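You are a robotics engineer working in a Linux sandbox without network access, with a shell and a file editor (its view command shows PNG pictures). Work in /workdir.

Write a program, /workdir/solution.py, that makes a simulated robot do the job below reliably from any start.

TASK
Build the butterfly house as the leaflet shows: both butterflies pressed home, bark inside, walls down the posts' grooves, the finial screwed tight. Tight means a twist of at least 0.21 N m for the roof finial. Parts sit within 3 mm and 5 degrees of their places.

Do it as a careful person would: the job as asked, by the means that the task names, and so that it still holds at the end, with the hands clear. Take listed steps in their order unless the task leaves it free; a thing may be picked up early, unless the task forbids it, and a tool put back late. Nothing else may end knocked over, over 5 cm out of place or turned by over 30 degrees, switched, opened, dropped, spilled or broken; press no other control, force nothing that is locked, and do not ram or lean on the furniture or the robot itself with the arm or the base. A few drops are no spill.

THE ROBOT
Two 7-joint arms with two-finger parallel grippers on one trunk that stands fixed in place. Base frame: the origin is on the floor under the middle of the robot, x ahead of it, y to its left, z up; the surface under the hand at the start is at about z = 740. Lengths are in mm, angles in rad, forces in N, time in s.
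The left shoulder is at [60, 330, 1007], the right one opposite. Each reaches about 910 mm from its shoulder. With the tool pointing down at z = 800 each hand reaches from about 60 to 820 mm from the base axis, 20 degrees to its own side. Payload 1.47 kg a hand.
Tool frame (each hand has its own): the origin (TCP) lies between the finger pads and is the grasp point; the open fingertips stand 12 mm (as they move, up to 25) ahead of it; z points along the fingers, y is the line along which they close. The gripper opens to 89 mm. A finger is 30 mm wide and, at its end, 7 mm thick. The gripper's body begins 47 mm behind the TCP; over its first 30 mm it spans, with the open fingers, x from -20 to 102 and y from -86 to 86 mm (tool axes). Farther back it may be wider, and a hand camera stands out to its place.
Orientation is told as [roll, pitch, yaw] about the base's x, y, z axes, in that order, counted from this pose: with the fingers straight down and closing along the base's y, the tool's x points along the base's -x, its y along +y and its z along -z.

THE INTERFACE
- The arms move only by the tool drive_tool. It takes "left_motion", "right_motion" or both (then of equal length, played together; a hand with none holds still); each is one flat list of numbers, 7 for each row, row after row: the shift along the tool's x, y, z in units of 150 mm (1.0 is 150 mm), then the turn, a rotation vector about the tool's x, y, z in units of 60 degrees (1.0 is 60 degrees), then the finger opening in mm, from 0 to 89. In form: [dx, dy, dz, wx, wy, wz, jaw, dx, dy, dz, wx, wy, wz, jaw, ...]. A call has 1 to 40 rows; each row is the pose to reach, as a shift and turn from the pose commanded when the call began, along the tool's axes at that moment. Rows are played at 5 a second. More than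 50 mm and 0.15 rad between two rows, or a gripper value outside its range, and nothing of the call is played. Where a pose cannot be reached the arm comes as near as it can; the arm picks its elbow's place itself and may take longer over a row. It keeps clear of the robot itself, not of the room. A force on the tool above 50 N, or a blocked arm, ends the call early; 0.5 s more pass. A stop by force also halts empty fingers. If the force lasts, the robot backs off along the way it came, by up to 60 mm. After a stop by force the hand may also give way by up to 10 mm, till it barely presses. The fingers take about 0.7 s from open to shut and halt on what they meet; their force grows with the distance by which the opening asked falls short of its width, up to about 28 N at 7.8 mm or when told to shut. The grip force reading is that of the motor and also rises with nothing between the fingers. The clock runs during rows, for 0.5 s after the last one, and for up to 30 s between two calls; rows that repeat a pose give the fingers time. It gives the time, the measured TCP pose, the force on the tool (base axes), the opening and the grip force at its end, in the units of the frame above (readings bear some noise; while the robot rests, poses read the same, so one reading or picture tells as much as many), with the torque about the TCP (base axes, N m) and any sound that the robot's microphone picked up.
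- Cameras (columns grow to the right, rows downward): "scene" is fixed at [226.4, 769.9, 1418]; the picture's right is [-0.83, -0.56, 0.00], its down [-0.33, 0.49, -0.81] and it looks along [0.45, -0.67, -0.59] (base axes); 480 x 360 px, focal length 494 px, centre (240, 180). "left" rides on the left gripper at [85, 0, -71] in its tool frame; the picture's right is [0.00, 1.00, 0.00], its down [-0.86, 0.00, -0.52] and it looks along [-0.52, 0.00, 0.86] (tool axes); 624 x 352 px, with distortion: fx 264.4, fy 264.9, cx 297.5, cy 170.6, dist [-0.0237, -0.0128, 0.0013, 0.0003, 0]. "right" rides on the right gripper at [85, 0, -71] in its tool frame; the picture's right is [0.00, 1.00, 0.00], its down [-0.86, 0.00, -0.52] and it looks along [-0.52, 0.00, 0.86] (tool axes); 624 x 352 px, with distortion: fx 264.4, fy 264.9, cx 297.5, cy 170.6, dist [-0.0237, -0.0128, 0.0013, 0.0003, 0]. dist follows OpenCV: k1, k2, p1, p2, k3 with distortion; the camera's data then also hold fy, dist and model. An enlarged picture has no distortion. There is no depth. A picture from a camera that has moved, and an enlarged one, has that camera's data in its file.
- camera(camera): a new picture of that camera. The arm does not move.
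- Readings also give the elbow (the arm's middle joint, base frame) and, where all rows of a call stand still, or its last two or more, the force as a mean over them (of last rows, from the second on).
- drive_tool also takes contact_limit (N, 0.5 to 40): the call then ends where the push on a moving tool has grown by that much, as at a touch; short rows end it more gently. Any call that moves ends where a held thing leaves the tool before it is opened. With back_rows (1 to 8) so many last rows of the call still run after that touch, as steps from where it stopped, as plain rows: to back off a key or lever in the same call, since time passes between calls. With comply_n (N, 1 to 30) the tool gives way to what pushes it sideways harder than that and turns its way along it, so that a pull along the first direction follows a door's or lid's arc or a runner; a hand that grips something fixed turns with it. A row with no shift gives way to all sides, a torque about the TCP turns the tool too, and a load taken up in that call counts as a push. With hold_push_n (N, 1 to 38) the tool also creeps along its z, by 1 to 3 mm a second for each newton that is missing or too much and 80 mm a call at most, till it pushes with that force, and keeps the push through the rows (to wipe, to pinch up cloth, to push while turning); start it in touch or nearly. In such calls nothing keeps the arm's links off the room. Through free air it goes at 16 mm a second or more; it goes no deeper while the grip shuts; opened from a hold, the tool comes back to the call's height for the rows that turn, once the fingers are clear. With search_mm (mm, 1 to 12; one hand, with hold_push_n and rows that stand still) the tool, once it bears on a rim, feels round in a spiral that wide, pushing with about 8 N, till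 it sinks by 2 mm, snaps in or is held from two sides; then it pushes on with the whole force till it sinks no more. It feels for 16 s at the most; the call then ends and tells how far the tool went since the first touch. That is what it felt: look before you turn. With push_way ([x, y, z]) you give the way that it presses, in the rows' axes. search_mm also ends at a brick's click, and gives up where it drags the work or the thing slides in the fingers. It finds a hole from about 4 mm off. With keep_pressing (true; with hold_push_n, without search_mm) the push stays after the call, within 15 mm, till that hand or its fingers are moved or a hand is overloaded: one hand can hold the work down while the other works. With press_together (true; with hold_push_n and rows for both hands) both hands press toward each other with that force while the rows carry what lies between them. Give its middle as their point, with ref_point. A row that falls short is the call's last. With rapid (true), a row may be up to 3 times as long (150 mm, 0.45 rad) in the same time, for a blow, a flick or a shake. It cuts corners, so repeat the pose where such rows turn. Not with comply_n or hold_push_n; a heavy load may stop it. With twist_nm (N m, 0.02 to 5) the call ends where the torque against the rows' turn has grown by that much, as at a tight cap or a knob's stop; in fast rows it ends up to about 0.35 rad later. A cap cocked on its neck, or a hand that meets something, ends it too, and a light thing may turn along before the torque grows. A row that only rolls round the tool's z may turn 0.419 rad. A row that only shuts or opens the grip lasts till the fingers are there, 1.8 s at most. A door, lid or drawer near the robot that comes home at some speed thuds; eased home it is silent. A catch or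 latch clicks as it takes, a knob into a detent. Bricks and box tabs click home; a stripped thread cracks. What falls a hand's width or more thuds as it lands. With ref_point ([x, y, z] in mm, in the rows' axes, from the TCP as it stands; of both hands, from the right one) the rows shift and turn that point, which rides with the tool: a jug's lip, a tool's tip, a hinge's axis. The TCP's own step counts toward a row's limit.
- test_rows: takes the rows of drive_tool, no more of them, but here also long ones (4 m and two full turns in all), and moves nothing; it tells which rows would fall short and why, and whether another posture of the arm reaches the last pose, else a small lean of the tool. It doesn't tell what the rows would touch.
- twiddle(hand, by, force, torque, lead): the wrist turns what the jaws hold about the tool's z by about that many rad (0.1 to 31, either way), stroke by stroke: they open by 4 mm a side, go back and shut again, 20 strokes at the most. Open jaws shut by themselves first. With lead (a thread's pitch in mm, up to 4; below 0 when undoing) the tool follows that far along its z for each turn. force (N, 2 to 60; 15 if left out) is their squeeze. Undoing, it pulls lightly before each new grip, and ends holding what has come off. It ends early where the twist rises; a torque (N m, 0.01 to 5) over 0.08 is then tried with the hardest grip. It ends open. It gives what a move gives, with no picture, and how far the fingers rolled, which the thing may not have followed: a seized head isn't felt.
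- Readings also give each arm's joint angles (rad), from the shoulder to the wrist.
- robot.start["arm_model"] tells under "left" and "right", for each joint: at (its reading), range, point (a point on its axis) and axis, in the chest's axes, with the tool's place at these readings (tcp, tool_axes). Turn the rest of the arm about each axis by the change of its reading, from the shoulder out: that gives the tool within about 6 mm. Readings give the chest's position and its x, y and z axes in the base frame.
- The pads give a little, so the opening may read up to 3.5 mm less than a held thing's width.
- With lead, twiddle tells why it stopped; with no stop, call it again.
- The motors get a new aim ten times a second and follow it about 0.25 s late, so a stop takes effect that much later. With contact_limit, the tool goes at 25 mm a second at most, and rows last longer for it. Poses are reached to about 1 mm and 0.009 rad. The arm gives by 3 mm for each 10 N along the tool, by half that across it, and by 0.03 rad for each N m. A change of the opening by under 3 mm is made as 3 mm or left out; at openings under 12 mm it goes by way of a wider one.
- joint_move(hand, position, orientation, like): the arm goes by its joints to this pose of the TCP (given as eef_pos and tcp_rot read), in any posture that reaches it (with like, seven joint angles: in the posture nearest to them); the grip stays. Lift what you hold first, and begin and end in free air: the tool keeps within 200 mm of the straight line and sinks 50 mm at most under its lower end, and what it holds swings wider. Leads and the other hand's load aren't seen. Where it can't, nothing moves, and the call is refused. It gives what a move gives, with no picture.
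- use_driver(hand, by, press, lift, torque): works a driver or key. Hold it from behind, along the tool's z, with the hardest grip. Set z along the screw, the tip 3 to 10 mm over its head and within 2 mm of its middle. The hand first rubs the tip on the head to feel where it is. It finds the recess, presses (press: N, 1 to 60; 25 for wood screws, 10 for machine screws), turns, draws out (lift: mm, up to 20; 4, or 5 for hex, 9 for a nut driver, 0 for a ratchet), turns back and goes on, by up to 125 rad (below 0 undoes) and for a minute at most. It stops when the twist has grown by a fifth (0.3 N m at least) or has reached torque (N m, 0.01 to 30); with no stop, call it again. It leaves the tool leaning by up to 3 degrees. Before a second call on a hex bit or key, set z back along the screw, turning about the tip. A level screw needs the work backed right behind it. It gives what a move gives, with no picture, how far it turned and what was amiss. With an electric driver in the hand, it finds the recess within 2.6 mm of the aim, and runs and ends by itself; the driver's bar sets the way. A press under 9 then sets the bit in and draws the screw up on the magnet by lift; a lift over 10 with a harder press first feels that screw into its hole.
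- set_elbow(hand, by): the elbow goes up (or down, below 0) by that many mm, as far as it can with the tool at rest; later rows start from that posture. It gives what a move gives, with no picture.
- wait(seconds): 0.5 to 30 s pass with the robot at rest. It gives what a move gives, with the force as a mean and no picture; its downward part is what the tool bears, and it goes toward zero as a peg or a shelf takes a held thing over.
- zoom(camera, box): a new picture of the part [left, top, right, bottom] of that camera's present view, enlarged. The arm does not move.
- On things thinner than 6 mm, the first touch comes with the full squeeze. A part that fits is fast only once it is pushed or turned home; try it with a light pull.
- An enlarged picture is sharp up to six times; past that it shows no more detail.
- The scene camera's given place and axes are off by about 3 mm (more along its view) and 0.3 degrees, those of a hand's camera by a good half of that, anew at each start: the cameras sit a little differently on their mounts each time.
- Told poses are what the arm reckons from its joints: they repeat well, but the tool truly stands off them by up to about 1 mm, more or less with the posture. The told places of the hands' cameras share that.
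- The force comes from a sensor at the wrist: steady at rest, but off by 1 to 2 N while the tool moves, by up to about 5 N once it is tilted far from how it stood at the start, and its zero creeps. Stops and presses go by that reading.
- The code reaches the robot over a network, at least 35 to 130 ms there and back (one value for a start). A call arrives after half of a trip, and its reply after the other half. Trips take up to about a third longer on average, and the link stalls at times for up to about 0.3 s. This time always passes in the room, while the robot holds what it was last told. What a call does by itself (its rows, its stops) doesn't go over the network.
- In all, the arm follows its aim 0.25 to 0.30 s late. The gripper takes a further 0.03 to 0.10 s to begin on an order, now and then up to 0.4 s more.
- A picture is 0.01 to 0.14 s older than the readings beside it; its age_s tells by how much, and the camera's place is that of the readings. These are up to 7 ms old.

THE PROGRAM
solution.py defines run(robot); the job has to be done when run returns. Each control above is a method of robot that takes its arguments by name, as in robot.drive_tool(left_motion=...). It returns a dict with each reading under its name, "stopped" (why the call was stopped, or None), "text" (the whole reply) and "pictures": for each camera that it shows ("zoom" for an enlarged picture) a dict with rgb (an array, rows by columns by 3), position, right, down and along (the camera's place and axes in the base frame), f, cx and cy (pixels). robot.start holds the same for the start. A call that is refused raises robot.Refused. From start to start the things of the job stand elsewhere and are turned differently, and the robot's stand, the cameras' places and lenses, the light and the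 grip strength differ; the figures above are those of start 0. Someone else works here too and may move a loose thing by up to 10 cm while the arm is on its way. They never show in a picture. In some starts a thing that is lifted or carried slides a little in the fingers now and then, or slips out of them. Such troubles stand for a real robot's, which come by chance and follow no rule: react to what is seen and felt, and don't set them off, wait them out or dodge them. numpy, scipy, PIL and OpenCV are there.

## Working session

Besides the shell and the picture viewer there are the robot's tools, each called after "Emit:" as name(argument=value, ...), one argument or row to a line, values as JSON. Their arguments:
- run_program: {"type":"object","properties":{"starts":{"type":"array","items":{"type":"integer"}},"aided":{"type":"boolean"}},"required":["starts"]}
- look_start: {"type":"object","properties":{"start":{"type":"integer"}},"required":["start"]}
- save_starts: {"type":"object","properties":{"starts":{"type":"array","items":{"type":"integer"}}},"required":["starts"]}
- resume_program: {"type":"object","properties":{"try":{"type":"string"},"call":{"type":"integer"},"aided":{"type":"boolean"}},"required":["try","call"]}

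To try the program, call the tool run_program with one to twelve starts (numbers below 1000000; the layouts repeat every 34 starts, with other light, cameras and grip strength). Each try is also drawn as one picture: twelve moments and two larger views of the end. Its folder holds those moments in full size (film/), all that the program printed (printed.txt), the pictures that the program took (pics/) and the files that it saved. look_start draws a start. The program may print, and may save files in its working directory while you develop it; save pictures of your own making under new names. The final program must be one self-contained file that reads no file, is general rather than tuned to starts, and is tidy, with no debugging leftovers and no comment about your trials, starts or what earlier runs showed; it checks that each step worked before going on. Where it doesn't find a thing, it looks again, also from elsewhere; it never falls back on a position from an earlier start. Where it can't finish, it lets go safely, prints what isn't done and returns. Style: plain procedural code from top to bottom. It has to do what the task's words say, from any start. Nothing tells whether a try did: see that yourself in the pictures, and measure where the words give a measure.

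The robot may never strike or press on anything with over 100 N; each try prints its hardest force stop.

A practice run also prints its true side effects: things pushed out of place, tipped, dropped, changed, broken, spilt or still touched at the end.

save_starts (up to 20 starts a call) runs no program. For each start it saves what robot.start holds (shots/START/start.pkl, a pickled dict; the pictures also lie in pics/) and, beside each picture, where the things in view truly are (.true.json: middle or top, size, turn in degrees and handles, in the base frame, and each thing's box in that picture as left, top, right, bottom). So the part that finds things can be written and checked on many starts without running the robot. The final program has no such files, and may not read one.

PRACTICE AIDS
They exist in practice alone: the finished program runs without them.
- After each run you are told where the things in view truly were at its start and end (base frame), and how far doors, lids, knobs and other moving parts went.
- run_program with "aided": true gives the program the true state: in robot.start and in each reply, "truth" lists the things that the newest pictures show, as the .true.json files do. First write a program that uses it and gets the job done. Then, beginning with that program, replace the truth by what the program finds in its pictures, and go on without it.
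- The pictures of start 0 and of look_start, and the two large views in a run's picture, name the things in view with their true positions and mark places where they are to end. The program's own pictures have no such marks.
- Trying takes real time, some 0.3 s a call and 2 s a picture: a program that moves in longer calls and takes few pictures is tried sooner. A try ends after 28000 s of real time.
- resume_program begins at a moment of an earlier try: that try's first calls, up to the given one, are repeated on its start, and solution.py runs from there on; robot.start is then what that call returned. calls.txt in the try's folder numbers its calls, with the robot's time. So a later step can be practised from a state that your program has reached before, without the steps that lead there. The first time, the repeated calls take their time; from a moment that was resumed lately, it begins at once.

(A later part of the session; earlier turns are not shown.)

```bash
cd /workdir && cat src/a_shapes.py src/b_arms.py
```

```text
"""Builds the butterfly house that the leaflet shows.

Lengths are in mm. A pose is a 4 x 4 matrix. Every thing is modelled by convex solids; the same
models serve to find it in pictures and to keep the arms clear of it.
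"""
import contextlib
import functools
import itertools

import cv2
import numpy as np
from scipy.sparse.csgraph import dijkstra
from scipy.spatial import ConvexHull
from scipy.spatial.transform import Rotation

DEG = np.pi / 180
X, Y, Z = np.eye(3)
HANDS = ("left", "right")
RNG = np.random.default_rng(0)
EDGE_DATA = ("edge", "along", "n1", "n2", "smooth")


# ---------------------------------------------------------------- poses

def pose(place=(0, 0, 0), turn=None):
    T = np.eye(4)
    T[:3, 3] = place
    if turn is not None:
        T[:3, :3] = turn
    return T


def rot(vector):
    return Rotation.from_rotvec(vector).as_matrix()


def rotvec(R):
    return Rotation.from_matrix(R[:3, :3]).as_rotvec()


def yawed(degrees, place=(0, 0, 0)):
    return pose(place, rot(Z * degrees * DEG))


def inv(T):
    return pose(-T[:3, :3].T @ T[:3, 3], T[:3, :3].T)


def at(T, points):
    return np.asarray(points, float) @ T[:3, :3].T + T[:3, 3]


def shifted(T, by):
    return pose(T[:3, 3] + by, T[:3, :3])


def turned(T, vector, about):
    R = rot(vector)
    return pose(about - R @ about, R) @ T


def norm(v):
    return np.linalg.norm(v, axis=-1)


def unit(v):
    return v / np.maximum(norm(v), 1e-9)[..., None]


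def apart(A, B):
    """Distance and angle (degrees) between two poses."""
    return norm(A[:3, 3] - B[:3, 3]), norm(rotvec(inv(A) @ B)) / DEG


# ---------------------------------------------------------------- shapes

def solid(points, colour=None):
    """A convex solid: its face planes, triangles and creases."""
    points = np.array(points, float)
    hull = ConvexHull(points)
    normals = hull.equations[:, :3]
    creases = [(*points[np.delete(hull.simplices[i], k)], normals[i], normals[j])
               for i, others in enumerate(hull.neighbors) for k, j in enumerate(others)
               if i < j and normals[i] @ normals[j] < 0.99999]
    first = np.unique(hull.equations.round(4) + 0.0, axis=0, return_index=True)[1]
    return dict(points=points, colour=colour, planes=hull.equations[first], normals=normals,
                triangles=points[hull.simplices], creases=creases, low=points.min(0), high=points.max(0))


def box(xs, ys, zs, colour=None):
    return solid(list(itertools.product(xs, ys, zs)), colour)


def taper(levels, colour=None, centre=(0, 0)):
    """A stack of rectangles, each given as (z, half length, half width)."""
    return solid([(centre[0] + i * a, centre[1] + j * b, z)
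                  for z, a, b in levels for i in (-1, 1) for j in (-1, 1)], colour)


def lathe(levels, colour=None, centre=(0, 0), sides=24):
    """A stack of circles, each given as (z, radius)."""
    angles = np.arange(sides) * 2 * np.pi / sides
    grow = 1 / np.cos(np.pi / sides / 1.25)
    return solid([(centre[0] + grow * r * np.cos(a), centre[1] + grow * r * np.sin(a), z)
                  for z, r in levels for a in angles], colour)


def outside(piece, points):
    """How far points lie outside a solid (below zero: inside)."""
    return (points @ piece["planes"][:, :3].T + piece["planes"][:, 3]).max(-1)


def filled(solids, cuts, points):
    full = np.any([outside(s, points) < 0 for s in solids], axis=0)
    return full & ~np.any([outside(c, points) < 0.01 for c in cuts], axis=0) if cuts else full


def shape(solids, cuts=(), step=1.0):
    """A thing's model: solids less cuts, with points along its edges and points on its skin."""
    rows = []
    for piece in list(solids) + list(cuts):
        for a, b, n1, n2 in piece["creases"]:
            count = max(1, round(norm(b - a) / step))
            rows += [(a + (b - a) * (k + 0.5) / count, (b - a) / count, n1, n2) for k in range(count)]
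    point, along, n1, n2 = np.array(rows).transpose(1, 0, 2)
    angles = (np.arange(16) + 0.37) * np.pi / 8
    ring = n1[:, None] * np.cos(angles)[:, None] + np.cross(unit(along), n1)[:, None] * np.sin(angles)[:, None]
    share = filled(solids, cuts, point[:, None] + 0.2 * ring).mean(1)
    smooth = (n1 * n2).sum(1) > np.cos(24 * DEG)
    keep = (share > 0) & (share < 1) & (smooth | (share != 0.5))
    triangles = np.concatenate([s["triangles"] for s in solids])
    areas = norm(np.cross(triangles[:, 1] - triangles[:, 0], triangles[:, 2] - triangles[:, 0])) / 2
    pick = RNG.choice(len(areas), 1500, p=areas / areas.sum())
    skin = (triangles[pick] * RNG.dirichlet([1, 1, 1], len(pick))[..., None]).sum(1)
    normal = np.concatenate([s["normals"] for s in solids])[pick]
    colour = np.array([s["colour"] for s in solids for _ in s["triangles"]])[pick]
    bare = ~filled(solids, (), skin + 0.1 * normal)
    corners = np.concatenate([s["points"] for s in solids])
    return dict(solids=solids, edge=point[keep], along=along[keep], n1=n1[keep], n2=n2[keep], smooth=smooth[keep],
                skin=skin[bare], normal=normal[bare], colour=colour[bare], area=np.full(bare.sum(), areas.sum() / len(pick)),
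                corners=corners, middle=(corners.min(0) + corners.max(0)) / 2, size=norm(np.ptp(corners, axis=0)))


def merged(members):
    """One model of several, each given with its pose."""
    model = {key: np.concatenate([at(T, m[key]) for m, T in members]) for key in ("edge", "skin", "corners")}
    model.update({key: np.concatenate([m[key] @ T[:3, :3].T for m, T in members]) for key in ("along", "n1", "n2", "normal")})
    model.update({key: np.concatenate([m[key] for m, T in members]) for key in ("smooth", "colour", "area")})
    model["solids"] = [solid(at(T, s["points"]), s["colour"]) for m, T in members for s in m["solids"]]
    return dict(model, middle=members[0][0]["middle"], size=norm(np.ptp(model["corners"], axis=0)))


def slot(x, y, length, width, zs):
    return box((x - length / 2, x + length / 2), (y - width / 2, y + width / 2), zs)


def floor_shape():
    cuts = [slot(x, y, 12.6, 12.6, (8, 20)) for x in (-45, 45) for y in (-45, 45)]
    cuts += [slot(x, 0, 11, 41, (10, 20)) for x in (-19, 19)]
    cuts += [lathe([(8, r), (20, r)], centre=c) for r, c in ((15.5, (0, -98)), (4.2, (-52, -108)), (4.2, (52, -108)))]
    return shape([box((-72, 72), (-132, 66), (0, 20), "cedar"), lathe([(20, 3), (244, 3)], "cedar", sides=16)], cuts)


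def post_shape():
    grooves = [[(x, y * w, z) for x in (4, 10) for y in (-1, 1) for z, w in levels]
               for levels in (((11, 3.5), (155, 3.5)), ((155, 3.5), (161, 5.4)))]
    cuts = [solid(np.array(g)[:, order]) for g in grooves for order in ([0, 1, 2], [1, 0, 2])]
    return shape([taper([(11, 10, 10), (161, 10, 10)], "ivory"),
                  taper([(0, 3.5, 3.5), (3, 6, 6), (11, 6, 6)], "ivory")], cuts)


def wall_shape(colour, openings):
    cuts = [solid([(x + 4 * np.cos(a), y, 78 + (half - 4) * np.sign(np.sin(a)) + 4 * np.sin(a))
                   for a in np.arange(7.5, 360, 15) * DEG for y in (-3, 3)]) for x, half in openings]
    return shape([taper([(0, 38, 2), (3, 40, 3), (146, 40, 3), (149, 38, 2)], colour)], cuts)


def butterfly_shape(colour, notch, fore, hind):
    wings = [solid([(side * x, y, z + 0.25 * x) for x, y in [(1.5, 0), notch] + outline for z in (49.8, 52.8)], colour)
             for outline in (fore, hind) for side in (-1, 1)]
    return shape([lathe([(0, 2.7), (1.3, 4), (11, 4)], "pine"), lathe([(11, 6.7), (15, 6.7)], "green"),
                  lathe([(15, 3.8), (38.9, 3.8)], "green"), box((-7, 7), (-11.8, 11.8), (38.9, 51.5), "black")] + wings,
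                 step=0.6)


def rack_shape(length, width, cuts):
    return shape([taper([(0, length / 2, width / 2), (20, length / 2, width / 2)], "slate")], cuts)


POST_SEATS = (-75, -25, 25, 75)
WALL_SEATS = ((-52, -50), (52, -50), (-52, 50), (52, 50))
BARK_SEATS = (-90, -40)
STEM_SEATS = (18, 85)
SHAPES = {
    "floor": floor_shape(),
    "post": post_shape(),
    "back wall": wall_shape("pink", []),
    "side wall": wall_shape("teal", [(0, 38)]),
    "front wall": wall_shape("yellow", [(-21, 32), (0, 46), (21, 32)]),
    "bark": shape([taper([(0, 18.5, 3.5), (2.5, 20, 5), (122.5, 20, 5), (125, 18.5, 3.5)], "brown")]),
    "roof": shape([taper([(6, 74, 74), (10, 74, 74), (47, 16, 16)], "red"), taper([(47, 16, 16), (69, 16, 16)], "ivory"),
                   taper([(0, 64, 64), (6, 64, 64)], "ivory")], [slot(0, 0, 7.4, 7.4, (47, 69))]),
    "cup": shape([lathe([(0, 13.4), (2.5, 15), (28, 15)], "copper", sides=32)],
                 [lathe([(4, 12.8), (28, 12.8)], sides=32)], 0.6),
    "finial": shape([lathe([(0, 14.3), (20, 14.3), (26, 10), (33, 3.8)], "brown", sides=32),
                     lathe([(33, 3.8), (40, 2)], "brown", sides=16)], [lathe([(0, 3.5), (12, 3.5)])], 0.6),
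    "orange butterfly": butterfly_shape("orange", (17.5, 0.7),
                                        [(22.8, 7.5), (24.7, 16), (21.9, 20.1), (13, 18.1), (4.3, 10.6)],
                                        [(19.9, -5), (18.5, -12.7), (12, -17.8), (5.9, -14.5), (2.2, -8)]),
    "blue butterfly": butterfly_shape("blue", (15.2, 0.1),
                                      [(20, 1.5), (23.9, 7), (23, 13.3), (17.7, 17.2), (9.7, 16.4), (3.9, 11.4)],
                                      [(19.9, -4.5), (19.4, -11), (13.4, -15.7), (6.4, -14.1), (2.3, -8)]),
    "leaflet": shape([solid([(x + 0.5 * up, y, 0.866 * up) for x in (0, 200) for y in (-900, 900) for up in (0, 310)],
                            "paper")], step=50),
    "post rack": rack_shape(200, 56, [slot(x, 0, 13, 13, (8, 20)) for x in POST_SEATS]),
    "wall rack": rack_shape(210, 140, [slot(x, y, 82.5, 7.2, (6, 20)) for x, y in WALL_SEATS]),
    "bark rack": rack_shape(230, 70, [slot(x, 0, 11.5, 41.5, (8, 20)) for x in BARK_SEATS]
                            + [lathe([(8, 4.7), (20, 4.7)], centre=(x, 0)) for x in STEM_SEATS]),
    "haze": shape([box((380, 1100), (-900, 900), (700, 985), "paper")], step=200),
    "wrist": shape([taper([(-250, 52, 52), (-150, 45, 45)], "ivory")], step=10),
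    "hand": shape([box((-58, 108), (-86, 86), (-150, -45), "black"), box((-20, 20), (-64, 64), (-45, 25), "black")], step=10),
    "whirl": shape([lathe([(25, 36), (-58, 75)], "black"), lathe([(-58, 115), (-150, 115)], "black")], step=10),
    "forearm": shape([taper([(-330, 55, 55), (50, 55, 55)], "ivory", (-15, 0))], step=10),
}


def tip_reach(gap):
    """How far the fingertips stand ahead of the TCP at this opening."""
    return np.sqrt(52 ** 2 - (gap / 2 - 9) ** 2) - 26.5


def finger_solids(gap):
    """Pads, their backs and the linkage, in the tool's frame."""
    half, tip = gap / 2, tip_reach(gap)
    elbow = [np.interp(gap, (0, 10, 30, 60, 89), v) for v in ((52, 57.5, 66, 77.5, 86), (-39.5, -42, -49, -58, -71))]
    pieces = [[(x, half + y, tip + z) for x, z in ((-16, -42), (16, -42), (-16, -3), (16, -3), (-13, 0), (13, 0))
               for y in (0, 6.6)],
              [(x, half + y, tip + z) for x, z in ((-8.5, -42), (8.5, -42), (-8.5, -15), (8.5, -15), (-4, -10.3), (4, -10.3))
               for y in (6.6, 13.4)],
              [(x, y, z) for x in (-15, 15) for y, z in ((half + 2, tip - 42), (half + 16, tip - 42), (10, -55), (40, -55))],
              [(x, y, z) for x in (-8, 8) for y, z in ((half + 16, tip - 42), (elbow[0], elbow[1] + 4),
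                                                       (elbow[0], elbow[1] - 4), (40, elbow[1] - 26))]]
    return [solid(np.array(p) * (1, side, 1), "black") for p in pieces for side in (-1, 1)]


# ---------------------------------------------------------------- the things of the job

WALLS = ("side wall", "back wall", "front wall")
BUTTERFLIES = ("orange butterfly", "blue butterfly")
SMALL = ("cup", "finial", *BUTTERFLIES)
SYMMETRY = {**dict.fromkeys(WALLS, 2), "bark": 2, "roof": 4, "cup": 12, "finial": 12}
# For each rack: the kinds that a seat takes, and where such a part sits.
SEATS = {"post rack": [(("post",), pose((x, 0, 9))) for x in POST_SEATS],
         "wall rack": [(WALLS, pose((x, y, 6.5))) for x, y in WALL_SEATS],
         "bark rack": [(("bark",), yawed(90, (x, 0, 8))) for x in BARK_SEATS]
         + [(BUTTERFLIES, pose((x, 0, 9))) for x in STEM_SEATS]}
STOCK = {"wall rack": ["side wall", "front wall", "back wall", "side wall"], "bark rack": ["bark"] * 2, "post rack": ["post"] * 4}
BIG = ("floor", "roof", *SEATS)
# How a loose part may rest: its tilt and its roll about its own axis.
RESTS = {"cup": ((0, 0), (90, 0), (180, 0)), "finial": ((91, 0), (0, 0), (122, 0)),
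         "post": ((90, 0), (0, 0)), "bark": ((90, 0), (90, 90), (0, 0)), **dict.fromkeys(WALLS, ((90, 0), (0, 0))),
         **dict.fromkeys(BUTTERFLIES, ((80, 0), (75, 180), (70, 90), (70, -90), (180, 0)))}
# The leaflet's steps. A seat: the kind of part, its pose on the floor and how deep it goes in.
STEPS = (
    [("cup", pose((0, -98, 8)), 12), ("orange butterfly", pose((-52, -108, 9.5)), 11), ("blue butterfly", pose((52, -108, 9.5)), 11)],
    [("bark", yawed(90, (x, 0, 8)), 12) for x in (-19, 19)],
    [("post", yawed(yaw) @ pose((-45, -45, 9)), 11) for yaw in (0, 90, 180, 270)],
    [("side wall", yawed(90, (x, 0, 20)), 150) for x in (-45, 45)] + [("back wall", pose((0, 45, 20)), 150)],
    [("front wall", pose((0, -45, 20)), 150)],
    [("roof", pose((0, 0, 163)), 81)],
    [("finial", pose((0, 0, 233)), 11)],
)
NOW = {}


def add_thing(kind, T=None, base=None, seat=None):
    NOW["things"].append(dict(kind=kind, pose=T, base=base, seat=seat, held=None, done=False, failed=(), sunk=0))
    return NOW["things"][-1]


def things_of(*kinds):
    return [t for t in NOW["things"] if t["kind"] in kinds]


def members(base):
    return [t for t in NOW["things"] if base is not None and t["base"] is base]


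def obstacles(*but):
    return [t for t in NOW["things"] if t["pose"] is not None and not (t["base"] or t)["held"] and not t["held"]
            and not any(t is b for b in but)]


def load(hand):
    return next((t for t in NOW["things"] if t["held"] == hand), None)


def set_pose(thing, T):
    """Notes where a thing is; whatever sits in it goes along."""
    for member in members(thing):
        member["pose"] = None if T is None else T @ member["seat"]
    thing["pose"] = T


def seat_in(thing, base, T):
    thing.update(base=base, seat=inv(base["pose"]) @ T if base else None, held=None)
    set_pose(thing, T)


def lose(thing):
    thing.update(held=None, base=None, done=False)
    set_pose(thing, None)


def model_of(thing):
    """A thing's model, together with whatever sits in it."""
    parts = [(SHAPES[t["kind"]], t["seat"]) for t in members(thing)]
    return merged([(SHAPES[thing["kind"]], np.eye(4))] + parts) if parts else SHAPES[thing["kind"]]


def resting(kind, tilt, roll):
    """The pose of a part at rest, counted from the spot on the table under its middle."""
    R = rot(X * tilt * DEG) @ rot(Z * roll * DEG)
    middle = R @ SHAPES[kind]["middle"]
    return pose((-middle[0], -middle[1], -(SHAPES[kind]["corners"] @ R.T)[:, 2].min()), R)


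def upended(kind, T):
    return T @ turned(np.eye(4), Y * np.pi, SHAPES[kind]["middle"])


def alike(kind, T, other):
    """Of the poses that are as good as T, the one nearest to another pose."""
    if kind in ("bark", "back wall") and T[:3, 2] @ other[:3, 2] < 0:
        T = upended(kind, T)
    step = 360 / SYMMETRY.get(kind, 1) if SYMMETRY.get(kind, 1) <= 4 else 0.1
    R = (inv(T) @ other)[:2, :2]
    return T @ yawed(round(np.arctan2(R[1, 0] - R[0, 1], R.trace()) / DEG / step) * step)


# ---------------------------------------------------------------- the arms and the room that they need

TABLE = 740.0
LEAFLET = 868.0
SHOULDER = {"left": np.array([60, 330, 1007.0]), "right": np.array([60, -330, 1007.0])}
SIDE = {"left": 1, "right": -1}
SIGNS = {"left": np.array([-1, 1, -1, 1, -1, 1, -1.0]), "right": np.ones(7)}
LOWEST = np.array([-3.054, -2.024, -3.054, 0.5, -3.054, -1.658, -3.054])
HIGHEST = np.array([3.054, 2.059, 3.054, 3.0, 3.054, 2.4, 3.054])
UPPER_ARM, FOREARM, WRIST = np.array([[52.5, 0, 293], [-77.5, 0, 342.5], [-76, 0, 97]])
FLANGE = yawed(180, (0, 0, 150))
DOWN = np.diag([-1.0, 1, -1])
CAMERA = pose((85, 0, -70.5), np.array([[0, 1, 0], [-0.855, 0, -0.5186], [-0.5186, 0, 0.855]]).T)
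HOUSING = [taper([(-47, 21, 49), (-105, 30, 49), (-150, 37.5, 38)]), box((-58, -30), (-16, 16), (-122, -85)),
           solid(at(CAMERA, list(itertools.product((-15, 15), (-15, 15), (-30, -1))))),
           solid([(x, y, z) for x, z in ((30, -112), (30, -148), (104, -100), (88, -88)) for y in (-12, 12)])]
LINK_BALLS = ((4, np.outer(np.arange(-300, 1, 50), Z), 60), (5, np.array([[-40, 0, 0]]), 62),
              (6, np.outer(np.arange(-135, -20, 22), Z), 52))


def spin(axis, angle):
    """Turns about the y axis (1) or the z axis (2) by an array of angles."""
    i, j = (axis + 1) % 3, (axis + 2) % 3
    R = np.zeros(np.shape(angle) + (3, 3))
    R[..., axis, axis] = 1
    R[..., i, i] = R[..., j, j] = np.cos(angle)
    R[..., j, i] = np.sin(angle)
    R[..., i, j] = -R[..., j, i]
    return R


def forward(hand, q):
    """The poses of the seven joints and of the tool, for one posture or for many."""
    q = np.asarray(q) * SIGNS[hand]
    frames = [pose(SHOULDER[hand])]
    for k, offset in enumerate((0, 0, 0, UPPER_ARM, FOREARM, 0, WRIST)):
        link = np.zeros(q.shape[:-1] + (4, 4))
        link[..., :3, :3], link[..., :3, 3], link[..., 3, 3] = spin(2 - k % 2, q[..., k]), offset, 1
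        frames.append(frames[-1] @ link)
    return frames[1:] + [frames[-1] @ FLANGE]


def postures(hand, T):
    """The postures that bring the tool to a pose, sampled along the last joint."""
    q7 = np.linspace(-2.9, 2.9, 120)
    flange = T @ inv(FLANGE)
    R6 = flange[:3, :3] @ spin(2, -q7)
    wrist = flange[:3, 3] - R6 @ WRIST - SHOULDER[hand]
    cosine = (norm(wrist) ** 2 - norm(UPPER_ARM) ** 2 - norm(FOREARM) ** 2) / (2 * norm(UPPER_ARM) * norm(FOREARM))
    q7, R6, wrist, cosine = (v[np.abs(cosine) < 1] for v in (q7, R6, wrist, cosine))
    q4 = np.arccos(cosine) + np.arccos(unit(UPPER_ARM) @ unit(FOREARM))
    seen4, seen6 = UPPER_ARM @ spin(1, q4) + FOREARM, np.einsum("nij,ni->nj", R6, wrist)
    cosine = seen4[:, 2] / np.hypot(seen6[:, 0], seen6[:, 2])
    q7, R6, q4, seen4, seen6, cosine = (v[np.abs(cosine) < 1] for v in (q7, R6, q4, seen4, seen6, cosine))
    q6 = -np.arccos(cosine) - np.arctan2(seen6[:, 0], seen6[:, 2])
    seen5 = np.einsum("nij,nj->ni", spin(1, q6), seen6)
    q5 = np.arctan2(seen4[:, 1], seen4[:, 0]) - np.arctan2(seen5[:, 1], seen5[:, 0])
    R3 = R6 @ spin(1, -q6) @ spin(2, -q5) @ spin(1, -q4)
    q1, q2, q3 = np.arctan2(R3[:, 1, 2], R3[:, 0, 2]), np.arccos(R3[:, 2, 2].clip(-1, 1)), np.arctan2(R3[:, 2, 1], -R3[:, 2, 0])
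    Q = np.r_[np.c_[q1, q2, q3, q4, q5, q6, q7], np.c_[q1 + np.pi, -q2, q3 + np.pi, q4, q5, q6, q7]]
    return ((Q + np.pi) % (2 * np.pi) - np.pi) * SIGNS[hand]


def strain(Q):
    """How awkward postures are: near a joint's end, stretched, twisted or with a straight wrist."""
    spare = np.minimum(Q - LOWEST, HIGHEST - Q)
    cost = 12 * (np.maximum(0.5 - spare, 0) ** 2).sum(-1) + 0.25 * (Q[..., [0, 2, 4]] ** 2).sum(-1)
    return np.where((spare.min(-1) > 0.15) & (Q[..., 5] > 0.25), cost + np.maximum(0.6 - Q[..., 5], 0), np.inf)


def follow(hand, Q, T):
    """The postures that the arm takes on a short straight way from the postures Q to the pose T (nan: none)."""
    for _ in range(12):
        frames = forward(hand, Q)
        tool = frames[7]
        miss = np.c_[(T[:3, 3] - tool[:, :3, 3]) / 300,
                     Rotation.from_matrix(T[:3, :3] @ tool[:, :3, :3].transpose(0, 2, 1)).as_rotvec()]
        if norm(miss).max() < 1e-3:
            break
        axes = np.stack([frames[k][:, :3, 2 - k % 2] for k in range(7)], 1) * SIGNS[hand][:, None]
        arms = np.stack([tool[:, :3, 3] - frames[k][:, :3, 3] for k in range(7)], 1)
        rates = np.concatenate([np.cross(axes, arms) / 300, axes], 2)
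        step = (rates @ np.linalg.solve(rates.transpose(0, 2, 1) @ rates + 1e-4 * np.eye(6), miss[..., None]))[..., 0]
        Q = Q + step / np.maximum(1, norm(step) / 0.25)[:, None]
    return np.where(norm(miss)[:, None] < 2e-3, Q, np.nan)


def dots(solids, spacing):
    """Points spread over the skins of solids, their corners among them."""
    points = [s["points"] for s in solids]
    for triangle in np.concatenate([s["triangles"] for s in solids]):
        n = int(norm(triangle - np.roll(triangle, 1, 0)).max() * 1.5 / spacing) + 1
        points.append(np.array([(i, j, n - i - j) for i in range(n + 1) for j in range(n + 1 - i)]) / n @ triangle)
    points = np.concatenate(points)
    return points[np.sort(np.unique(np.rint(points / spacing), axis=0, return_index=True)[1])]


@functools.cache
def gripper_solids(gap):
    return finger_solids(gap) + HOUSING


@functools.cache
def gripper_balls(gap, coarse=False):
    """Points on the gripper and between its fingers, with the room that each needs around it."""
    solids = gripper_solids(gap)
    groups = ((solids[:8], 14, 3), (solids[8:], 22, 8)) if coarse else ((solids[:4], 6, 1), (solids[4:], 12, 5))
    between = [(x, 0, z, 1) for x in (-15, 0, 15) for z in (-20, -30, -40)]
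    return np.concatenate([np.c_[points, np.full(len(points), room)]
                           for group, spacing, room in groups for points in [dots(group, spacing)]] + [between])


@functools.cache
def part_balls(kind):
    points = dots(SHAPES[kind]["solids"], 5 + SHAPES[kind]["size"] / 30)
    return np.c_[points, np.zeros(len(points))]


def placed(T, balls):
    """Balls (x, y, z, radius) as carried by one pose or by many."""
    centres = balls[:, :3] @ np.swapaxes(T[..., :3, :3], -1, -2) + T[..., None, :3, 3]
    return np.concatenate([centres, np.broadcast_to(balls[:, 3:], centres.shape[:-1] + (1,))], -1)


def link_balls(frames):
    return np.concatenate([placed(frames[k], np.c_[points, np.full(len(points), radius)])
                           for k, points, radius in LINK_BALLS], -2)


def clearance(balls, things, enough=25.0, table=TABLE):
    """The least room between each set of balls and the table or the things. The thin rod counts as thicker."""
    flat = balls.reshape(-1, 4)
    room = np.minimum(flat[:, 2] - flat[:, 3] - table, enough)
    low, high = (flat[:, :3] - flat[:, 3:] - enough).T.copy(), (flat[:, :3] + flat[:, 3:] + enough).T.copy()
    for thing in things:
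        model = SHAPES[thing["kind"]]
        corners = at(thing["pose"], model["corners"])
        near = np.flatnonzero(low[2] < corners[:, 2].max())
        for k in (0, 1):
            near = near[(low[k, near] < corners[:, k].max()) & (high[k, near] > corners[:, k].min())]
        if len(near):
            local = at(inv(thing["pose"]), flat[near, :3])
            for piece in model["solids"]:
                radius = flat[near, 3] + 6 * (np.sort(piece["high"] - piece["low"])[1] < 7)
                beyond = norm(local - local.clip(piece["low"], piece["high"]))
                close = beyond - radius < room[near]
                distance = outside(piece, local[close])
                distance = np.where(distance > 0, np.maximum(distance, beyond[close]), distance) - radius[close]
                room[near[close]] = np.minimum(room[near[close]], distance)
    return room.reshape(balls.shape[:-1]).min(-1)


def within_reach(hand, poses):
    return all(norm(at(T, (0, 0, -247)) - SHOULDER[hand]) < 720 and SIDE[hand] * T[1, 3] > -270 for T in poses)


def reach(hand, poses, things):
    """The easiest postures for straight moves from the first of the poses to each other one, and their strain."""
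    if not within_reach(hand, poses):
        return None
    Q = postures(hand, poses[0])
    cost = strain(Q)
    if not np.isfinite(cost).any():
        return None
    Q = Q[np.argsort(cost)[:min(np.isfinite(cost).sum(), 25):3]]
    Q = np.stack([Q] + [follow(hand, Q, T) for T in poses[1:]], 1)
    Q = Q[np.isfinite(strain(Q)).all(1)]
    if len(Q):
        Q = Q[clearance(link_balls(forward(hand, Q)), things, 10.0).min(1) > 5]
    if not len(Q):
        return None
    cost = strain(Q).max(1)
    return Q[cost.argmin()], cost.min()


def joint_distance(a, b):
    return norm((a - b) * (1.5, 1.5, 1, 1.2, 0.6, 0.6, 0.4))


def nudged(hand, q, by):
    """The posture that an arm takes when its tool shifts by so much, or None if that is too awkward."""
    q = follow(hand, q[None], shifted(forward(hand, q)[7], by))[0]
    return q if np.isfinite(strain(q)) else None


def grow_way(hand, start, goal, free_share, tries):
    """Grows a tree of postures from each end until the two meet. Returns the postures on that way."""
    trees = [[[start]], [[goal]]]
    for k in range(tries):
        own, other = trees[k % 2], trees[1 - k % 2]
        target = nudged(hand, own[RNG.integers(len(own))][-1], RNG.normal((0, 0, 50), 70) * (*[k % 3 > 0] * 2, 1)) if k % 4 < 2 \
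            else start + RNG.random() * (goal - start) + RNG.normal(size=7) * RNG.uniform(0.1, 0.7)
        for tree in (own, other) if target is not None and np.isfinite(strain(target)) else ():
            path = min(tree, key=lambda path: joint_distance(path[-1], target))
            share = free_share(path[-1], target)
            if share < 1:
                target = path[-1] + 0.75 * share * (target - path[-1])
                if joint_distance(path[-1], target) < 0.05:
                    break
            tree.append(path + [target])
            if share == 1 and tree is other:
                return trees[0][-1] + trees[1][-1][-2::-1]
    return []


def shortest_way(nodes, penalties, free_share, free, tries):
    """The cheapest free way from the first of these postures to the last one. Some pairs are known to be free."""
    length = joint_distance(nodes[:, None], nodes) + penalties + penalties[:, None]
    for _ in range(tries):
        before = dijkstra(length, indices=len(nodes) - 1, return_predecessors=True)[1]
        if before[0] < 0:
            break
        route = [0]
        while route[-1] != len(nodes) - 1:
            route.append(before[route[-1]])
        steps = list(zip(route, route[1:]))
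        for a, b in steps[-1:] + steps[:-1]:
            if (a, b) not in free and free_share(nodes[a], nodes[b]) < 1:
                length[a, b] = length[b, a] = 0
                break
            free.add((a, b))
        else:
            return nodes[route]
    return None


def find_way(hand, start, goal, balls, things, loaded, least=4):
    """Postures to pass on a free way to a goal, with these balls riding on the tool. A load goes low over the bench."""
    def room(Q):
        frames = forward(hand, Q)
        tips = placed(frames[7], balls)
        spare = clearance(np.concatenate([tips, link_balls(frames)], 1), things, 40.0)
        spare = np.minimum(spare, frames[7][:, 0, 3] - 355 - 3 * wanted) if loaded else spare
        return frames[7], np.minimum(spare, tips[..., 0].min(1) - 240)

    def free_share(a, b):
        swing = norm(forward(hand, a)[7][:3, 3] - forward(hand, b)[7][:3, 3]) + 200 * np.abs(a - b).max()
        tools, spare = room(np.linspace(a, b, int(swing / 14) + 3))
        far = norm(tools[:, None, :3, 3] - ends[:, :3, 3])
        free = spare > np.minimum(wanted, (np.minimum(room_at_ends, wanted) - 3 + wanted / 120 * far).min(1))
        return 1 if free.all() else max(0, free.argmin() - 1) / len(free)

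    vias = []
    for wanted, count, tries in ((25, 0, 0), (25, 30, 0), (16, 30, 0), (16, 0, 200), (9, 0, 300), (4, 0, 500)):
        if wanted < least:
            break
        ends, room_at_ends = room(np.array([start, goal]))
        for (T, q), k in itertools.product(zip(ends, (start, goal)), range(count)):
            aside = RNG.normal(size=3) * (60, 60, 0) * (k % 3) - RNG.uniform(0, 80) * T[:3, 2] * (k % 2)
            via = nudged(hand, q, 240 * ((0.618 * k + wanted / 50) % 1) ** 1.5 * Z + aside)
            if via is not None and room(via[None])[1][0] > wanted:
                vias.append(via)
        nodes = np.array(grow_way(hand, start, goal, free_share, tries) if tries else [start, *vias, goal])
        if len(nodes):
            height = (forward(hand, nodes)[7][:, 2, 3] - ends[:, 2, 3].max()).clip(0) * loaded
            free = {(k, k + 1) for k in range(len(nodes))} if tries else set()
            way = shortest_way(nodes, 0.2 + height / 120, free_share, free, 6 * count + 1 + tries)
            if way is not None:
                return way
    return None
```

```bash
cd /workdir && cat src/c_fit.py src/d_robot.py
```

```text
# ---------------------------------------------------------------- fitting a model to the edges in pictures

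FINEST = 0.17


def project(view, points):
    """Pixels and depths of points."""
    d = at(view["from base"], points)
    depth = np.maximum(d[..., 2], 1.0)
    return d[..., :2] / depth[..., None] * view["f"] + view["centre"], d[..., 2]


def in_picture(view, pixels, border=0):
    height, width = view["rgb"].shape[:2]
    return (pixels >= border).all(-1) & (pixels[..., 0] <= width - 1 - border) & (pixels[..., 1] <= height - 1 - border)


def hidden(points, eye, blockers):
    """Which points have a solid between them and the eye. A blocker is (solids, pose, how far it is widened)."""
    covered = np.zeros(len(points), bool)
    for solids, T, widen in blockers:
        start, end = at(inv(T), points), at(inv(T), eye)
        way = end - start
        for piece in solids:
            middle = (piece["low"] + piece["high"]) / 2
            nearest = np.clip(((middle - start) * way).sum(1) / (way * way).sum(1), 0, 1)
            near = ~covered & (norm(start + nearest[:, None] * way - middle) < norm(piece["high"] - middle) + widen + 1)
            if near.any():
                planes = piece["planes"]
                offset = start[near] @ planes[:, :3].T + planes[:, 3] - widen
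                rate = way[near] @ planes[:, :3].T
                t = -offset / np.where(np.abs(rate) < 1e-9, 1e-9, rate)
                enter, leave = np.where(rate <= -1e-9, t, 0).max(1), np.where(rate > -1e-9, t, 1).min(1)
                covered[near] = np.maximum(enter, 0) < np.minimum(leave, 1)
    return covered


def visible_edges(model, T, view, blockers, most=350):
    """Edge points that a view should show: their places, pixels, normals in the picture and lengths.

    Lengths in the picture count in steps of one pixel, or of FINEST mm where that is more; a normal is one step long."""
    eye = view["eye"]
    sight = at(inv(T), eye) - model["edge"]
    outline = ((sight * model["n1"]).sum(1) > 0) != ((sight * model["n2"]).sum(1) > 0)
    use = outline | ~model["smooth"]
    points = at(T, model["edge"][use])
    pixels, depth = project(view, points)
    step = np.maximum(1, FINEST * view["f"] / depth.clip(30))
    along = project(view, at(T, (model["edge"] + model["along"])[use]))[0] - pixels
    length = norm(along) / step * ((depth > 30) & in_picture(view, pixels, 4))
    spacing = max(3.0, length.sum() / (2 * most))
    count = np.diff(np.floor(np.cumsum(np.r_[0, length]) / spacing))
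    index = np.flatnonzero(count)
    index = index[~hidden(points[index], eye, [(model["solids"], T, -0.12)] + blockers)]
    normals = unit(along[index]) @ np.array([[0, 1], [-1, 0]]) * step[index, None]
    return points[index], pixels[index], normals, count[index] * spacing


def pixel_rates(view, points, normals, about):
    """How far each point moves along its normal in the picture for a shift and a turn about a point."""
    d, normals = at(view["from base"], points), normals / norm(normals)[:, None] ** 2
    rate = np.c_[normals, -(normals * d[:, :2]).sum(1) / d[:, 2]] * (view["f"] / d[:, 2:]) @ view["from base"][:3, :3]
    return np.c_[rate, np.cross(points - about, rate)]


def edge_peaks(view, pixels, normals, reach):
    """The changes of colour met along each normal: their offsets in steps and their strengths (0 to 1)."""
    offsets = np.arange(-reach - 2, reach + 3, dtype=float)
    line = pixels[:, None] + offsets[:, None] * normals[:, None]
    across = (normals @ np.array([[0, 1], [-1, 0]]))[:, None]
    profile = sum(cv2.remap(view["smooth"], (line + k * across).astype(np.float32), None, cv2.INTER_LINEAR,
                            borderMode=cv2.BORDER_REPLICATE) for k in (-1.5, 0, 1.5)) / 3
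    slope = norm(profile[:, 2:] - profile[:, :-2]) / 2
    before, here, after = slope[:, :-2], slope[:, 1:-1], slope[:, 2:]
    contrast = here / (1.5 + 0.018 * profile[:, 2:-2].mean(-1))
    strength = contrast ** 2 / (1 + contrast ** 2) * ((here > before) & (here >= after))
    for k in (2, 3):
        wider = np.pad(here, ((0, 0), (k, k)))
        strength *= here > 0.3 * np.maximum(wider[:, :-2 * k], wider[:, 2 * k:])
    where = offsets[2:-2] + 0.5 * (after - before) / np.maximum(2 * here - before - after, 1e-6) * (strength > 0)
    best = np.argsort(-strength, axis=1)[:, :min(8, reach + 1)]
    return np.take_along_axis(where, best, 1), np.take_along_axis(strength, best, 1)


def doubt(shift, tilt, yaw, height=None):
    """Standard errors of a pose in the base's axes (mm and degrees), as a matrix."""
    return np.diag([shift, shift, shift if height is None else height, tilt * DEG, tilt * DEG, yaw * DEG])


def search_edges(rates, where, strength, weight, start, spread):
    """A random search, narrowing down, for the step that brings the most edge points onto peaks."""
    centre, root = start, np.eye(len(start)) * spread
    reach = int(np.abs(where).max()) + 2
    grid = np.arange(-reach, reach + 0.1, 0.5)
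    rows = np.arange(len(rates))[:, None]
    for _ in range(7):
        blur = np.clip(0.35 * np.median(norm(rates @ root)), 1.2, 6)
        table = (strength[..., None] * np.exp(-0.5 * ((where[..., None] - grid) / blur) ** 2)).max(1)
        table = (table - table.mean(1, keepdims=True) * min(1, reach / blur / 8)) * weight[:, None]
        tries = centre + RNG.normal(size=(700, len(start))) @ root.T
        tries[0] = centre
        cell = np.clip(np.rint((rates @ (tries - start).T + reach) * 2).astype(int), 0, len(grid) - 1)
        score = table[rows, cell].sum(0) / weight.sum() - 0.004 * (tries ** 2).sum(1)
        elite = tries[np.argsort(-score)[:40]]
        centre = elite[:10].mean(0)
        root = np.linalg.cholesky((elite - centre).T @ (elite - centre) / 40 + 1e-8 * np.eye(len(start)))
    return centre


def settle(rates, where, strength, weight, start, states, blurs):
    """Draws each state's edge points onto their nearest peaks. Returns the states, their information and their matches."""
    for blur in blurs:
        miss = where - ((states - start) @ rates.T)[..., None]
        likely = strength * np.exp(-0.5 * (miss / blur) ** 2)
        miss = np.take_along_axis(miss, likely.argmax(2)[..., None], 2)[..., 0]
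        trust = likely.max(2) * weight / 12
        information = (trust[:, None] * rates.T) @ rates + np.eye(len(start))
        states = states + np.linalg.solve(information, ((trust * miss) @ rates - states)[..., None])[..., 0]
    miss = where - ((states - start) @ rates.T)[..., None]
    return states, information, (strength * np.exp(-0.5 * (miss / 1.2) ** 2)).max(2) @ weight / weight.sum()


def hop(rates, where, strength, weight, start, centre):
    """The best of the states that are met along the least certain directions."""
    loose = np.linalg.eigh((rates.T * weight) @ rates)[1][:, :2].T
    tries = np.r_[[start], centre + np.multiply.outer(np.linspace(-2.4, 2.4, 21), loose).reshape(-1, len(start))]
    states, _, matches = settle(rates, where, strength, weight, start, tries, (4, 2.5, 1.5, 1.2))
    return states[(matches - 0.004 * (states ** 2).sum(1)).argmax()]


def fit_edges(model, T0, errors, views, blockers, about=None, searches=1):
    """The pose near T0, within its standard errors, at which the model's edges lie on those in the views.

    Views from other arm postures than the last one's get a small shift of their own. Returns the pose, the share
    of the edges found, and the standard errors that remain."""
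    about = at(T0, model["middle"]) if about is None else about
    stands = [s for s in dict.fromkeys(v["stand"] for v in views) if s != views[-1]["stand"]]
    state = np.zeros(6 + 3 * len(stands))
    result = dict(pose=T0, match=0.0, errors=errors, about=about, length=0.0)
    stages = [1.0, 0.5][:searches] + [None, None]
    for number, spread in enumerate(stages):
        step = errors @ state[:6]
        T = shifted(turned(T0, step[3:], about), step[:3])
        rates, where, strength, weight = [], [], [], []
        for view in views:
            own = slice(6 + 3 * stands.index(view["stand"]), 9 + 3 * stands.index(view["stand"])) \
                if view["stand"] in stands else None
            slack = np.hypot(0.6, 0.003 * norm(view["eye"] - about))
            nudge = slack * state[own] if own else np.zeros(3)
            points, pixels, normals, length = visible_edges(model, shifted(T, nudge), view, blockers + view["blockers"])
            if len(points) < 5:
                continue
            rate = pixel_rates(view, points, normals, about + step[:3])
            full = np.zeros((len(points), len(state)))
            full[:, :6] = rate @ errors
            if own:
                full[:, own] = slack * rate[:, :3]
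            reach = int(np.clip(2.5 * spread * np.percentile(norm(full), 80), 7, 70)) if spread else 7
            peaks = edge_peaks(view, pixels, normals, reach)
            for store, value in zip((rates, where, strength, weight), (full, *peaks, length)):
                store.append(value)
        if not rates:
            return result
        rates, where, strength, weight = map(np.concatenate, (rates, where, strength, weight))
        start = state
        if spread:
            few = [values[::1 + len(rates) // 400] for values in (rates, where, strength, weight)]
            state = hop(*few, start, search_edges(*few, start, spread))
        blurs = (2.0, 1.5, 1.2, 1.0) if number < len(stages) - 1 else (1.0, 0.8, 0.7, 0.7)
        (state,), (information,), (match,) = settle(rates, where, strength, weight, start, state[None], blurs)
    step = errors @ state[:6]
    left = errors @ np.linalg.cholesky(np.linalg.inv(information)[:6, :6])
    return dict(pose=shifted(turned(T0, step[3:], about), step[:3]), match=match, errors=left, about=about + step[:3],
                length=weight.sum())


def error_at(fit, point):
    """The standard error of a fit at a point, along the base's axes."""
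    return norm(fit["errors"][:3] + np.cross(fit["errors"][3:].T, point - fit["about"]).T)


def make_view(picture, stand, correction=(0, 0, 0)):
    """A picture with its camera's pose; the correction is a shift of the camera along its own axes."""
    axes = np.array([picture["right"], picture["down"], picture["along"]], float).T
    axes = Rotation.from_matrix(axes).as_matrix()
    eye = picture["position"] + axes @ correction
    rgb = np.asarray(picture["rgb"])
    return dict(rgb=rgb, smooth=cv2.GaussianBlur(rgb.astype(np.float32), (0, 0), 0.7), f=picture["f"], stand=stand,
                centre=np.array([picture["cx"], picture["cy"]]) - 0.5, eye=eye, blockers=[],
                **{"from base": inv(pose(eye, axes))})


# ---------------------------------------------------------------- moving and looking

OTHER = {"left": "right", "right": "left"}
ABOVE_ALL = TABLE + 270


class Trouble(Exception):
    """A step did not go as meant."""


def order(control, **arguments):
    try:
        reply = getattr(NOW["robot"], control)(**arguments)
    except NOW["robot"].Refused as refusal:
        raise Trouble(f"{control} was refused: {refusal}")
    NOW["read"].update(reply)
    NOW["heard"] += str(reply.get("heard", ""))
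    NOW["at rest"] = control in ("wait", "zoom")
    return reply


def rest():
    """Lets the arms come to rest, before they look or measure."""
    if not NOW["at rest"]:
        order("wait", seconds=0.5)


def reading(hand, name):
    return np.array(NOW["read"][f"{hand}_{name}"], float)


def tool(hand):
    return pose(reading(hand, "eef_pos"), Rotation.from_euler("xyz", reading(hand, "tcp_rot")).as_matrix() @ DOWN)


def play(hand, poses, **options):
    """Moves the tool through poses, one to a row. Tells whether it got to the last one without a stop."""
    for first in range(0, len(poses), 20):
        part = poses[first:first + 20]
        steps = [inv(NOW["aim"][hand]) @ T for T in part]
        rows = [float(v) for step in steps for v in (*step[:3, 3] / 150, *rotvec(step) / (60 * DEG), NOW["gap"][hand])]
        reply = order("drive_tool", **{hand + "_motion": rows}, **options)
        distance, angle = apart(tool(hand), part[-1])
        if reply["stopped"] or distance > 3.5 or angle > 2 or "hold_push_n" in options:
            NOW["aim"][hand] = tool(hand)
            return False
        NOW["aim"][hand] = part[-1]
    return True


def glide(hand, goal, speed=120, **options):
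    """Moves the tool straight to a pose. Tells whether it got there without a stop."""
    start = NOW["aim"][hand]
    step = inv(start) @ goal
    count = int(max(norm(step[:3, 3]) / (speed / 5), norm(rotvec(step)) / 0.12)) + 1
    return play(hand, [start @ pose(step[:3, 3] * k / count, rot(rotvec(step) * k / count)) for k in range(1, count + 1)],
                **options)


def steer(hand, goal, **options):
    """Moves the tool so that it will read this pose."""
    return glide(hand, goal @ inv(tool(hand)) @ NOW["aim"][hand], **options)


def set_gap(hand, gap):
    NOW["gap"][hand] = gap
    order("drive_tool", **{hand + "_motion": [0.0] * 6 + [float(gap)]})


def riders(hand):
    """The balls that ride on a tool: the gripper's and those of what it holds, also as it would hang after a slide."""
    thing = load(hand)
    balls = gripper_balls(round(float(reading(hand, "finger_gap")) / 4) * 4, True)
    if thing is None:
        return balls
    parts = [(thing["grip"], thing), (shifted(thing["grip"], -15 * tool(hand)[2, :3]), thing)]
    parts += [(thing["grip"] @ t["seat"], t) for t in members(thing)]
    return np.concatenate([balls] + [placed(T, part_balls(t["kind"])) for T, t in parts])


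def arm_things(hand):
    """An arm and its load, as things that the other one has to keep clear of."""
    frames, thing = forward(hand, reading(hand, "joint angles")), load(hand)
    return [dict(kind=kind, pose=frames[k]) for kind, k in (("hand", 7), ("wrist", 7), ("forearm", 4))] \
        + ([dict(kind=thing["kind"], pose=frames[7] @ thing["grip"])] if thing else [])


def within_range(balls, thing):
    """Which balls could meet a thing if someone had moved it."""
    near = np.zeros(balls.shape[:-1], bool)
    for piece in SHAPES[thing["kind"]]["solids"]:
        points = at(thing["pose"], piece["points"])
        centre = points[:, :2].mean(0)
        near |= (norm(balls[..., :2] - centre) < norm(points[:, :2] - centre).max() + 100) \
            & (balls[..., 2] - balls[..., 3] < points[:, 2].max() + 10)
    return near


def swing(hand, q):
    """Takes an arm to a posture by its joints. Tells whether it got there."""
    T = forward(hand, q)[7]
    reply = order("joint_move", hand=hand, position=T[:3, 3].tolist(), like=q.tolist(),
                  orientation=Rotation.from_matrix(T[:3, :3] @ DOWN).as_euler("xyz").tolist())
    arrived = not reply["stopped"] and apart(tool(hand), T)[0] < 5
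    NOW["aim"][hand] = T if arrived else tool(hand)
    return arrived


def travel(hand, goal):
    """Takes an arm to a posture, around whatever stands in the way.

    In free air an empty hand goes by its joints. Near things it first makes sure that they still stand there, and
    it feels its way down."""
    things = [t for t in obstacles() if t["kind"] != "leaflet"]
    unknown = [dict(kind="haze", pose=np.eye(4))] if lost() and lowest(hand) > ABOVE_ALL - 15 else []
    way = find_way(hand, reading(hand, "joint angles"), goal, riders(hand), obstacles() + arm_things(OTHER[hand]) + unknown,
                   load(hand) is not None)
    if way is None:
        raise Trouble("there is no free way")
    for a, b in zip(way, way[1:]):
        tools = forward(hand, np.linspace(a, b, 21))[7]
        count = int(20 * max(max(d / 24, angle / 6) for d, angle in map(apart, tools, tools[1:]))) + 1
        Q = np.linspace(a, b, count + 1)
        tools = forward(hand, Q)[7]
        balls = placed(tools, riders(hand))
        near = np.array([within_range(balls[1:], t) for t in things] + [balls[1:, :, 2] < TABLE + 50])
        sinking = ((balls[:-1, :, 2] - balls[1:, :, 2]) * near.any(0)).max(1) > 3
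        care = np.where(sinking, 2, near.any((0, 2)) | bool(load(hand)))
        for level, run in itertools.groupby(range(count), care.__getitem__):
            run = list(run)
            for part in np.array_split(run, len(run) // 9 + 1 if level else int(np.abs(b - a).max() * len(run) / count / 1.7) + 1):
                if norm(tools[part[-1] + 1, :2, 3] - tool(hand)[:2, 3]) > 30:
                    check_ahead(hand, [t for t, close in zip(things, near) if t["kind"] in BIG and close[part].any()])
                if not (play(hand, tools[part + 1], **dict(contact_limit=10) if level == 2 else {}) if level
                        else swing(hand, Q[part[-1] + 1])):
                    if level == 2 and clearance(placed(tool(hand), riders(hand)), things) > 0:
                        steer(hand, tools[part[0]], speed=60)
                    raise Trouble("the arm stopped on its way")
    if np.abs(reading(hand, "joint angles") - goal).max() > 0.3 and clearance(placed(tool(hand), riders(hand)), things) > 12:
        swing(hand, goal)


def go_to(hand, T):
    way = reach(hand, [T], obstacles() + arm_things(OTHER[hand]))
    if way is None:
        raise Trouble("a pose is out of reach")
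    travel(hand, way[0][0])


def lowest(hand):
    return placed(tool(hand), riders(hand))[:, 2].min()


def rise(hand):
    """Takes a hand up above everything on the bench."""
    if lowest(hand) < ABOVE_ALL:
        q = follow(hand, reading(hand, "joint angles")[None], shifted(tool(hand), (ABOVE_ALL + 15 - lowest(hand)) * Z))
        if np.isfinite(q).all():
            with contextlib.suppress(Trouble):
                travel(hand, q[0])


def leaning(place, heading, lean, roll=0):
    """A tool pose that points down and leans toward a heading; with no roll the camera is on the near side."""
    return pose(place, rot(Z * heading * DEG) @ rot(-Y * lean * DEG) @ DOWN @ rot(Z * roll * DEG))


def facing(place, point):
    """A tool pose from which the camera sees a point well above the fingers."""
    x, y, z = np.subtract(point, place)
    return leaning(place, np.arctan2(y, x) / DEG, np.clip(np.arctan2(np.hypot(x, y) + 90, -z) / DEG - 27, 0, 48))


def park(hand, watched=(570, 0, 800)):
    """Takes a hand out of the other one's way, with its camera toward a point."""
    T = facing((420, SIDE[hand] * 490, 1130), watched)
    distance, angle = apart(tool(hand), T)
    if distance > 10 or angle > 12:
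        go_to(hand, T)


def arm_blockers(hand):
    return [(gripper_solids(round(float(reading(hand, "finger_gap")))), tool(hand), 2.0)] \
        + [(SHAPES[t["kind"]]["solids"], t["pose"], 0.0) for t in arm_things(hand)[1:3]]


def blockers(*but):
    """What may hide these things from a camera: the other things, wherever they stand or are held."""
    return [(SHAPES[t["kind"]]["solids"], t["pose"], -0.1 if any(t is b["base"] for b in but) else 1.0)
            for t in obstacles(*but) if t["kind"] != "leaflet"] \
        + [(SHAPES[t["kind"]]["solids"], tool(t["held"]) @ t["grip"], 2.0)
           for t in NOW["things"] if t["held"] and not any(t is b for b in but)]


def take_view(hand, box):
    rest()
    picture = order("zoom", camera=hand, box=[float(v) for v in box])["pictures"]["zoom"]
    view = make_view(picture, (hand, *np.rint(NOW["aim"][hand][:3, 3] / 20)), NOW["mount"][hand])
    view.update(hand=hand, tool=tool(hand), gap=float(reading(hand, "finger_gap")))
    view["blockers"] = [(gripper_solids(round(view["gap"]))[:-3], view["tool"], 1.5), *arm_blockers(OTHER[hand])]
    return view


def zoom(hand, points, margin=1.2):
    """An enlarged view from a hand's camera that holds these points."""
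    lens = NOW["robot"].start["pictures"][hand]
    size = np.array(lens["rgb"].shape[1::-1], float)
    rays = at(inv(tool(hand) @ CAMERA), points)
    least = min(max(1 / 12, lens["f"] / rays[:, 2].clip(10).mean() / 16), 1 / 2)
    rays = (rays[:, :2] / np.maximum(rays[:, 2:], 10)).clip((-1.3, -0.75), (1.3, 0.75))
    r2 = (rays ** 2).sum(1, keepdims=True)
    pixels = rays * (1 + lens["dist"][0] * r2 + lens["dist"][1] * r2 ** 2) * lens["f"] + (lens["cx"], lens["cy"])
    half = size * np.clip((np.ptp(pixels, axis=0) / size).max() * margin / 2, least, 1 / 2)
    middle = ((pixels.min(0) + pixels.max(0)) / 2).clip(half, size - half)
    return take_view(hand, np.r_[middle - half, middle + half])


def mount_error(view):
    """How far a hand's camera sits off its told place, along its own axes, from the rims of the finger pads."""
    half, tip = view["gap"] / 2, tip_reach(view["gap"]) - 0.7
    pads = shape([box((-15, 13), (side * half, side * (half + 0.1)), (tip - 28, tip)) for side in (-1, 1)], step=0.5)
    x, y, z = pads["edge"].T
    rims = (np.abs(y) < half + 0.01) & ((z > tip - 0.01) | (x < -14.99))
    pads.update({key: pads[key][rims] for key in EDGE_DATA})
    fit = fit_edges(pads, view["tool"], doubt(2.5, 0.02, 0.02), [dict(view, blockers=[])], [], view["eye"], 2)
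    return view["from base"][:3, :3] @ (view["tool"] - fit["pose"])[:3, 3] if fit["match"] > 0.6 else None
```

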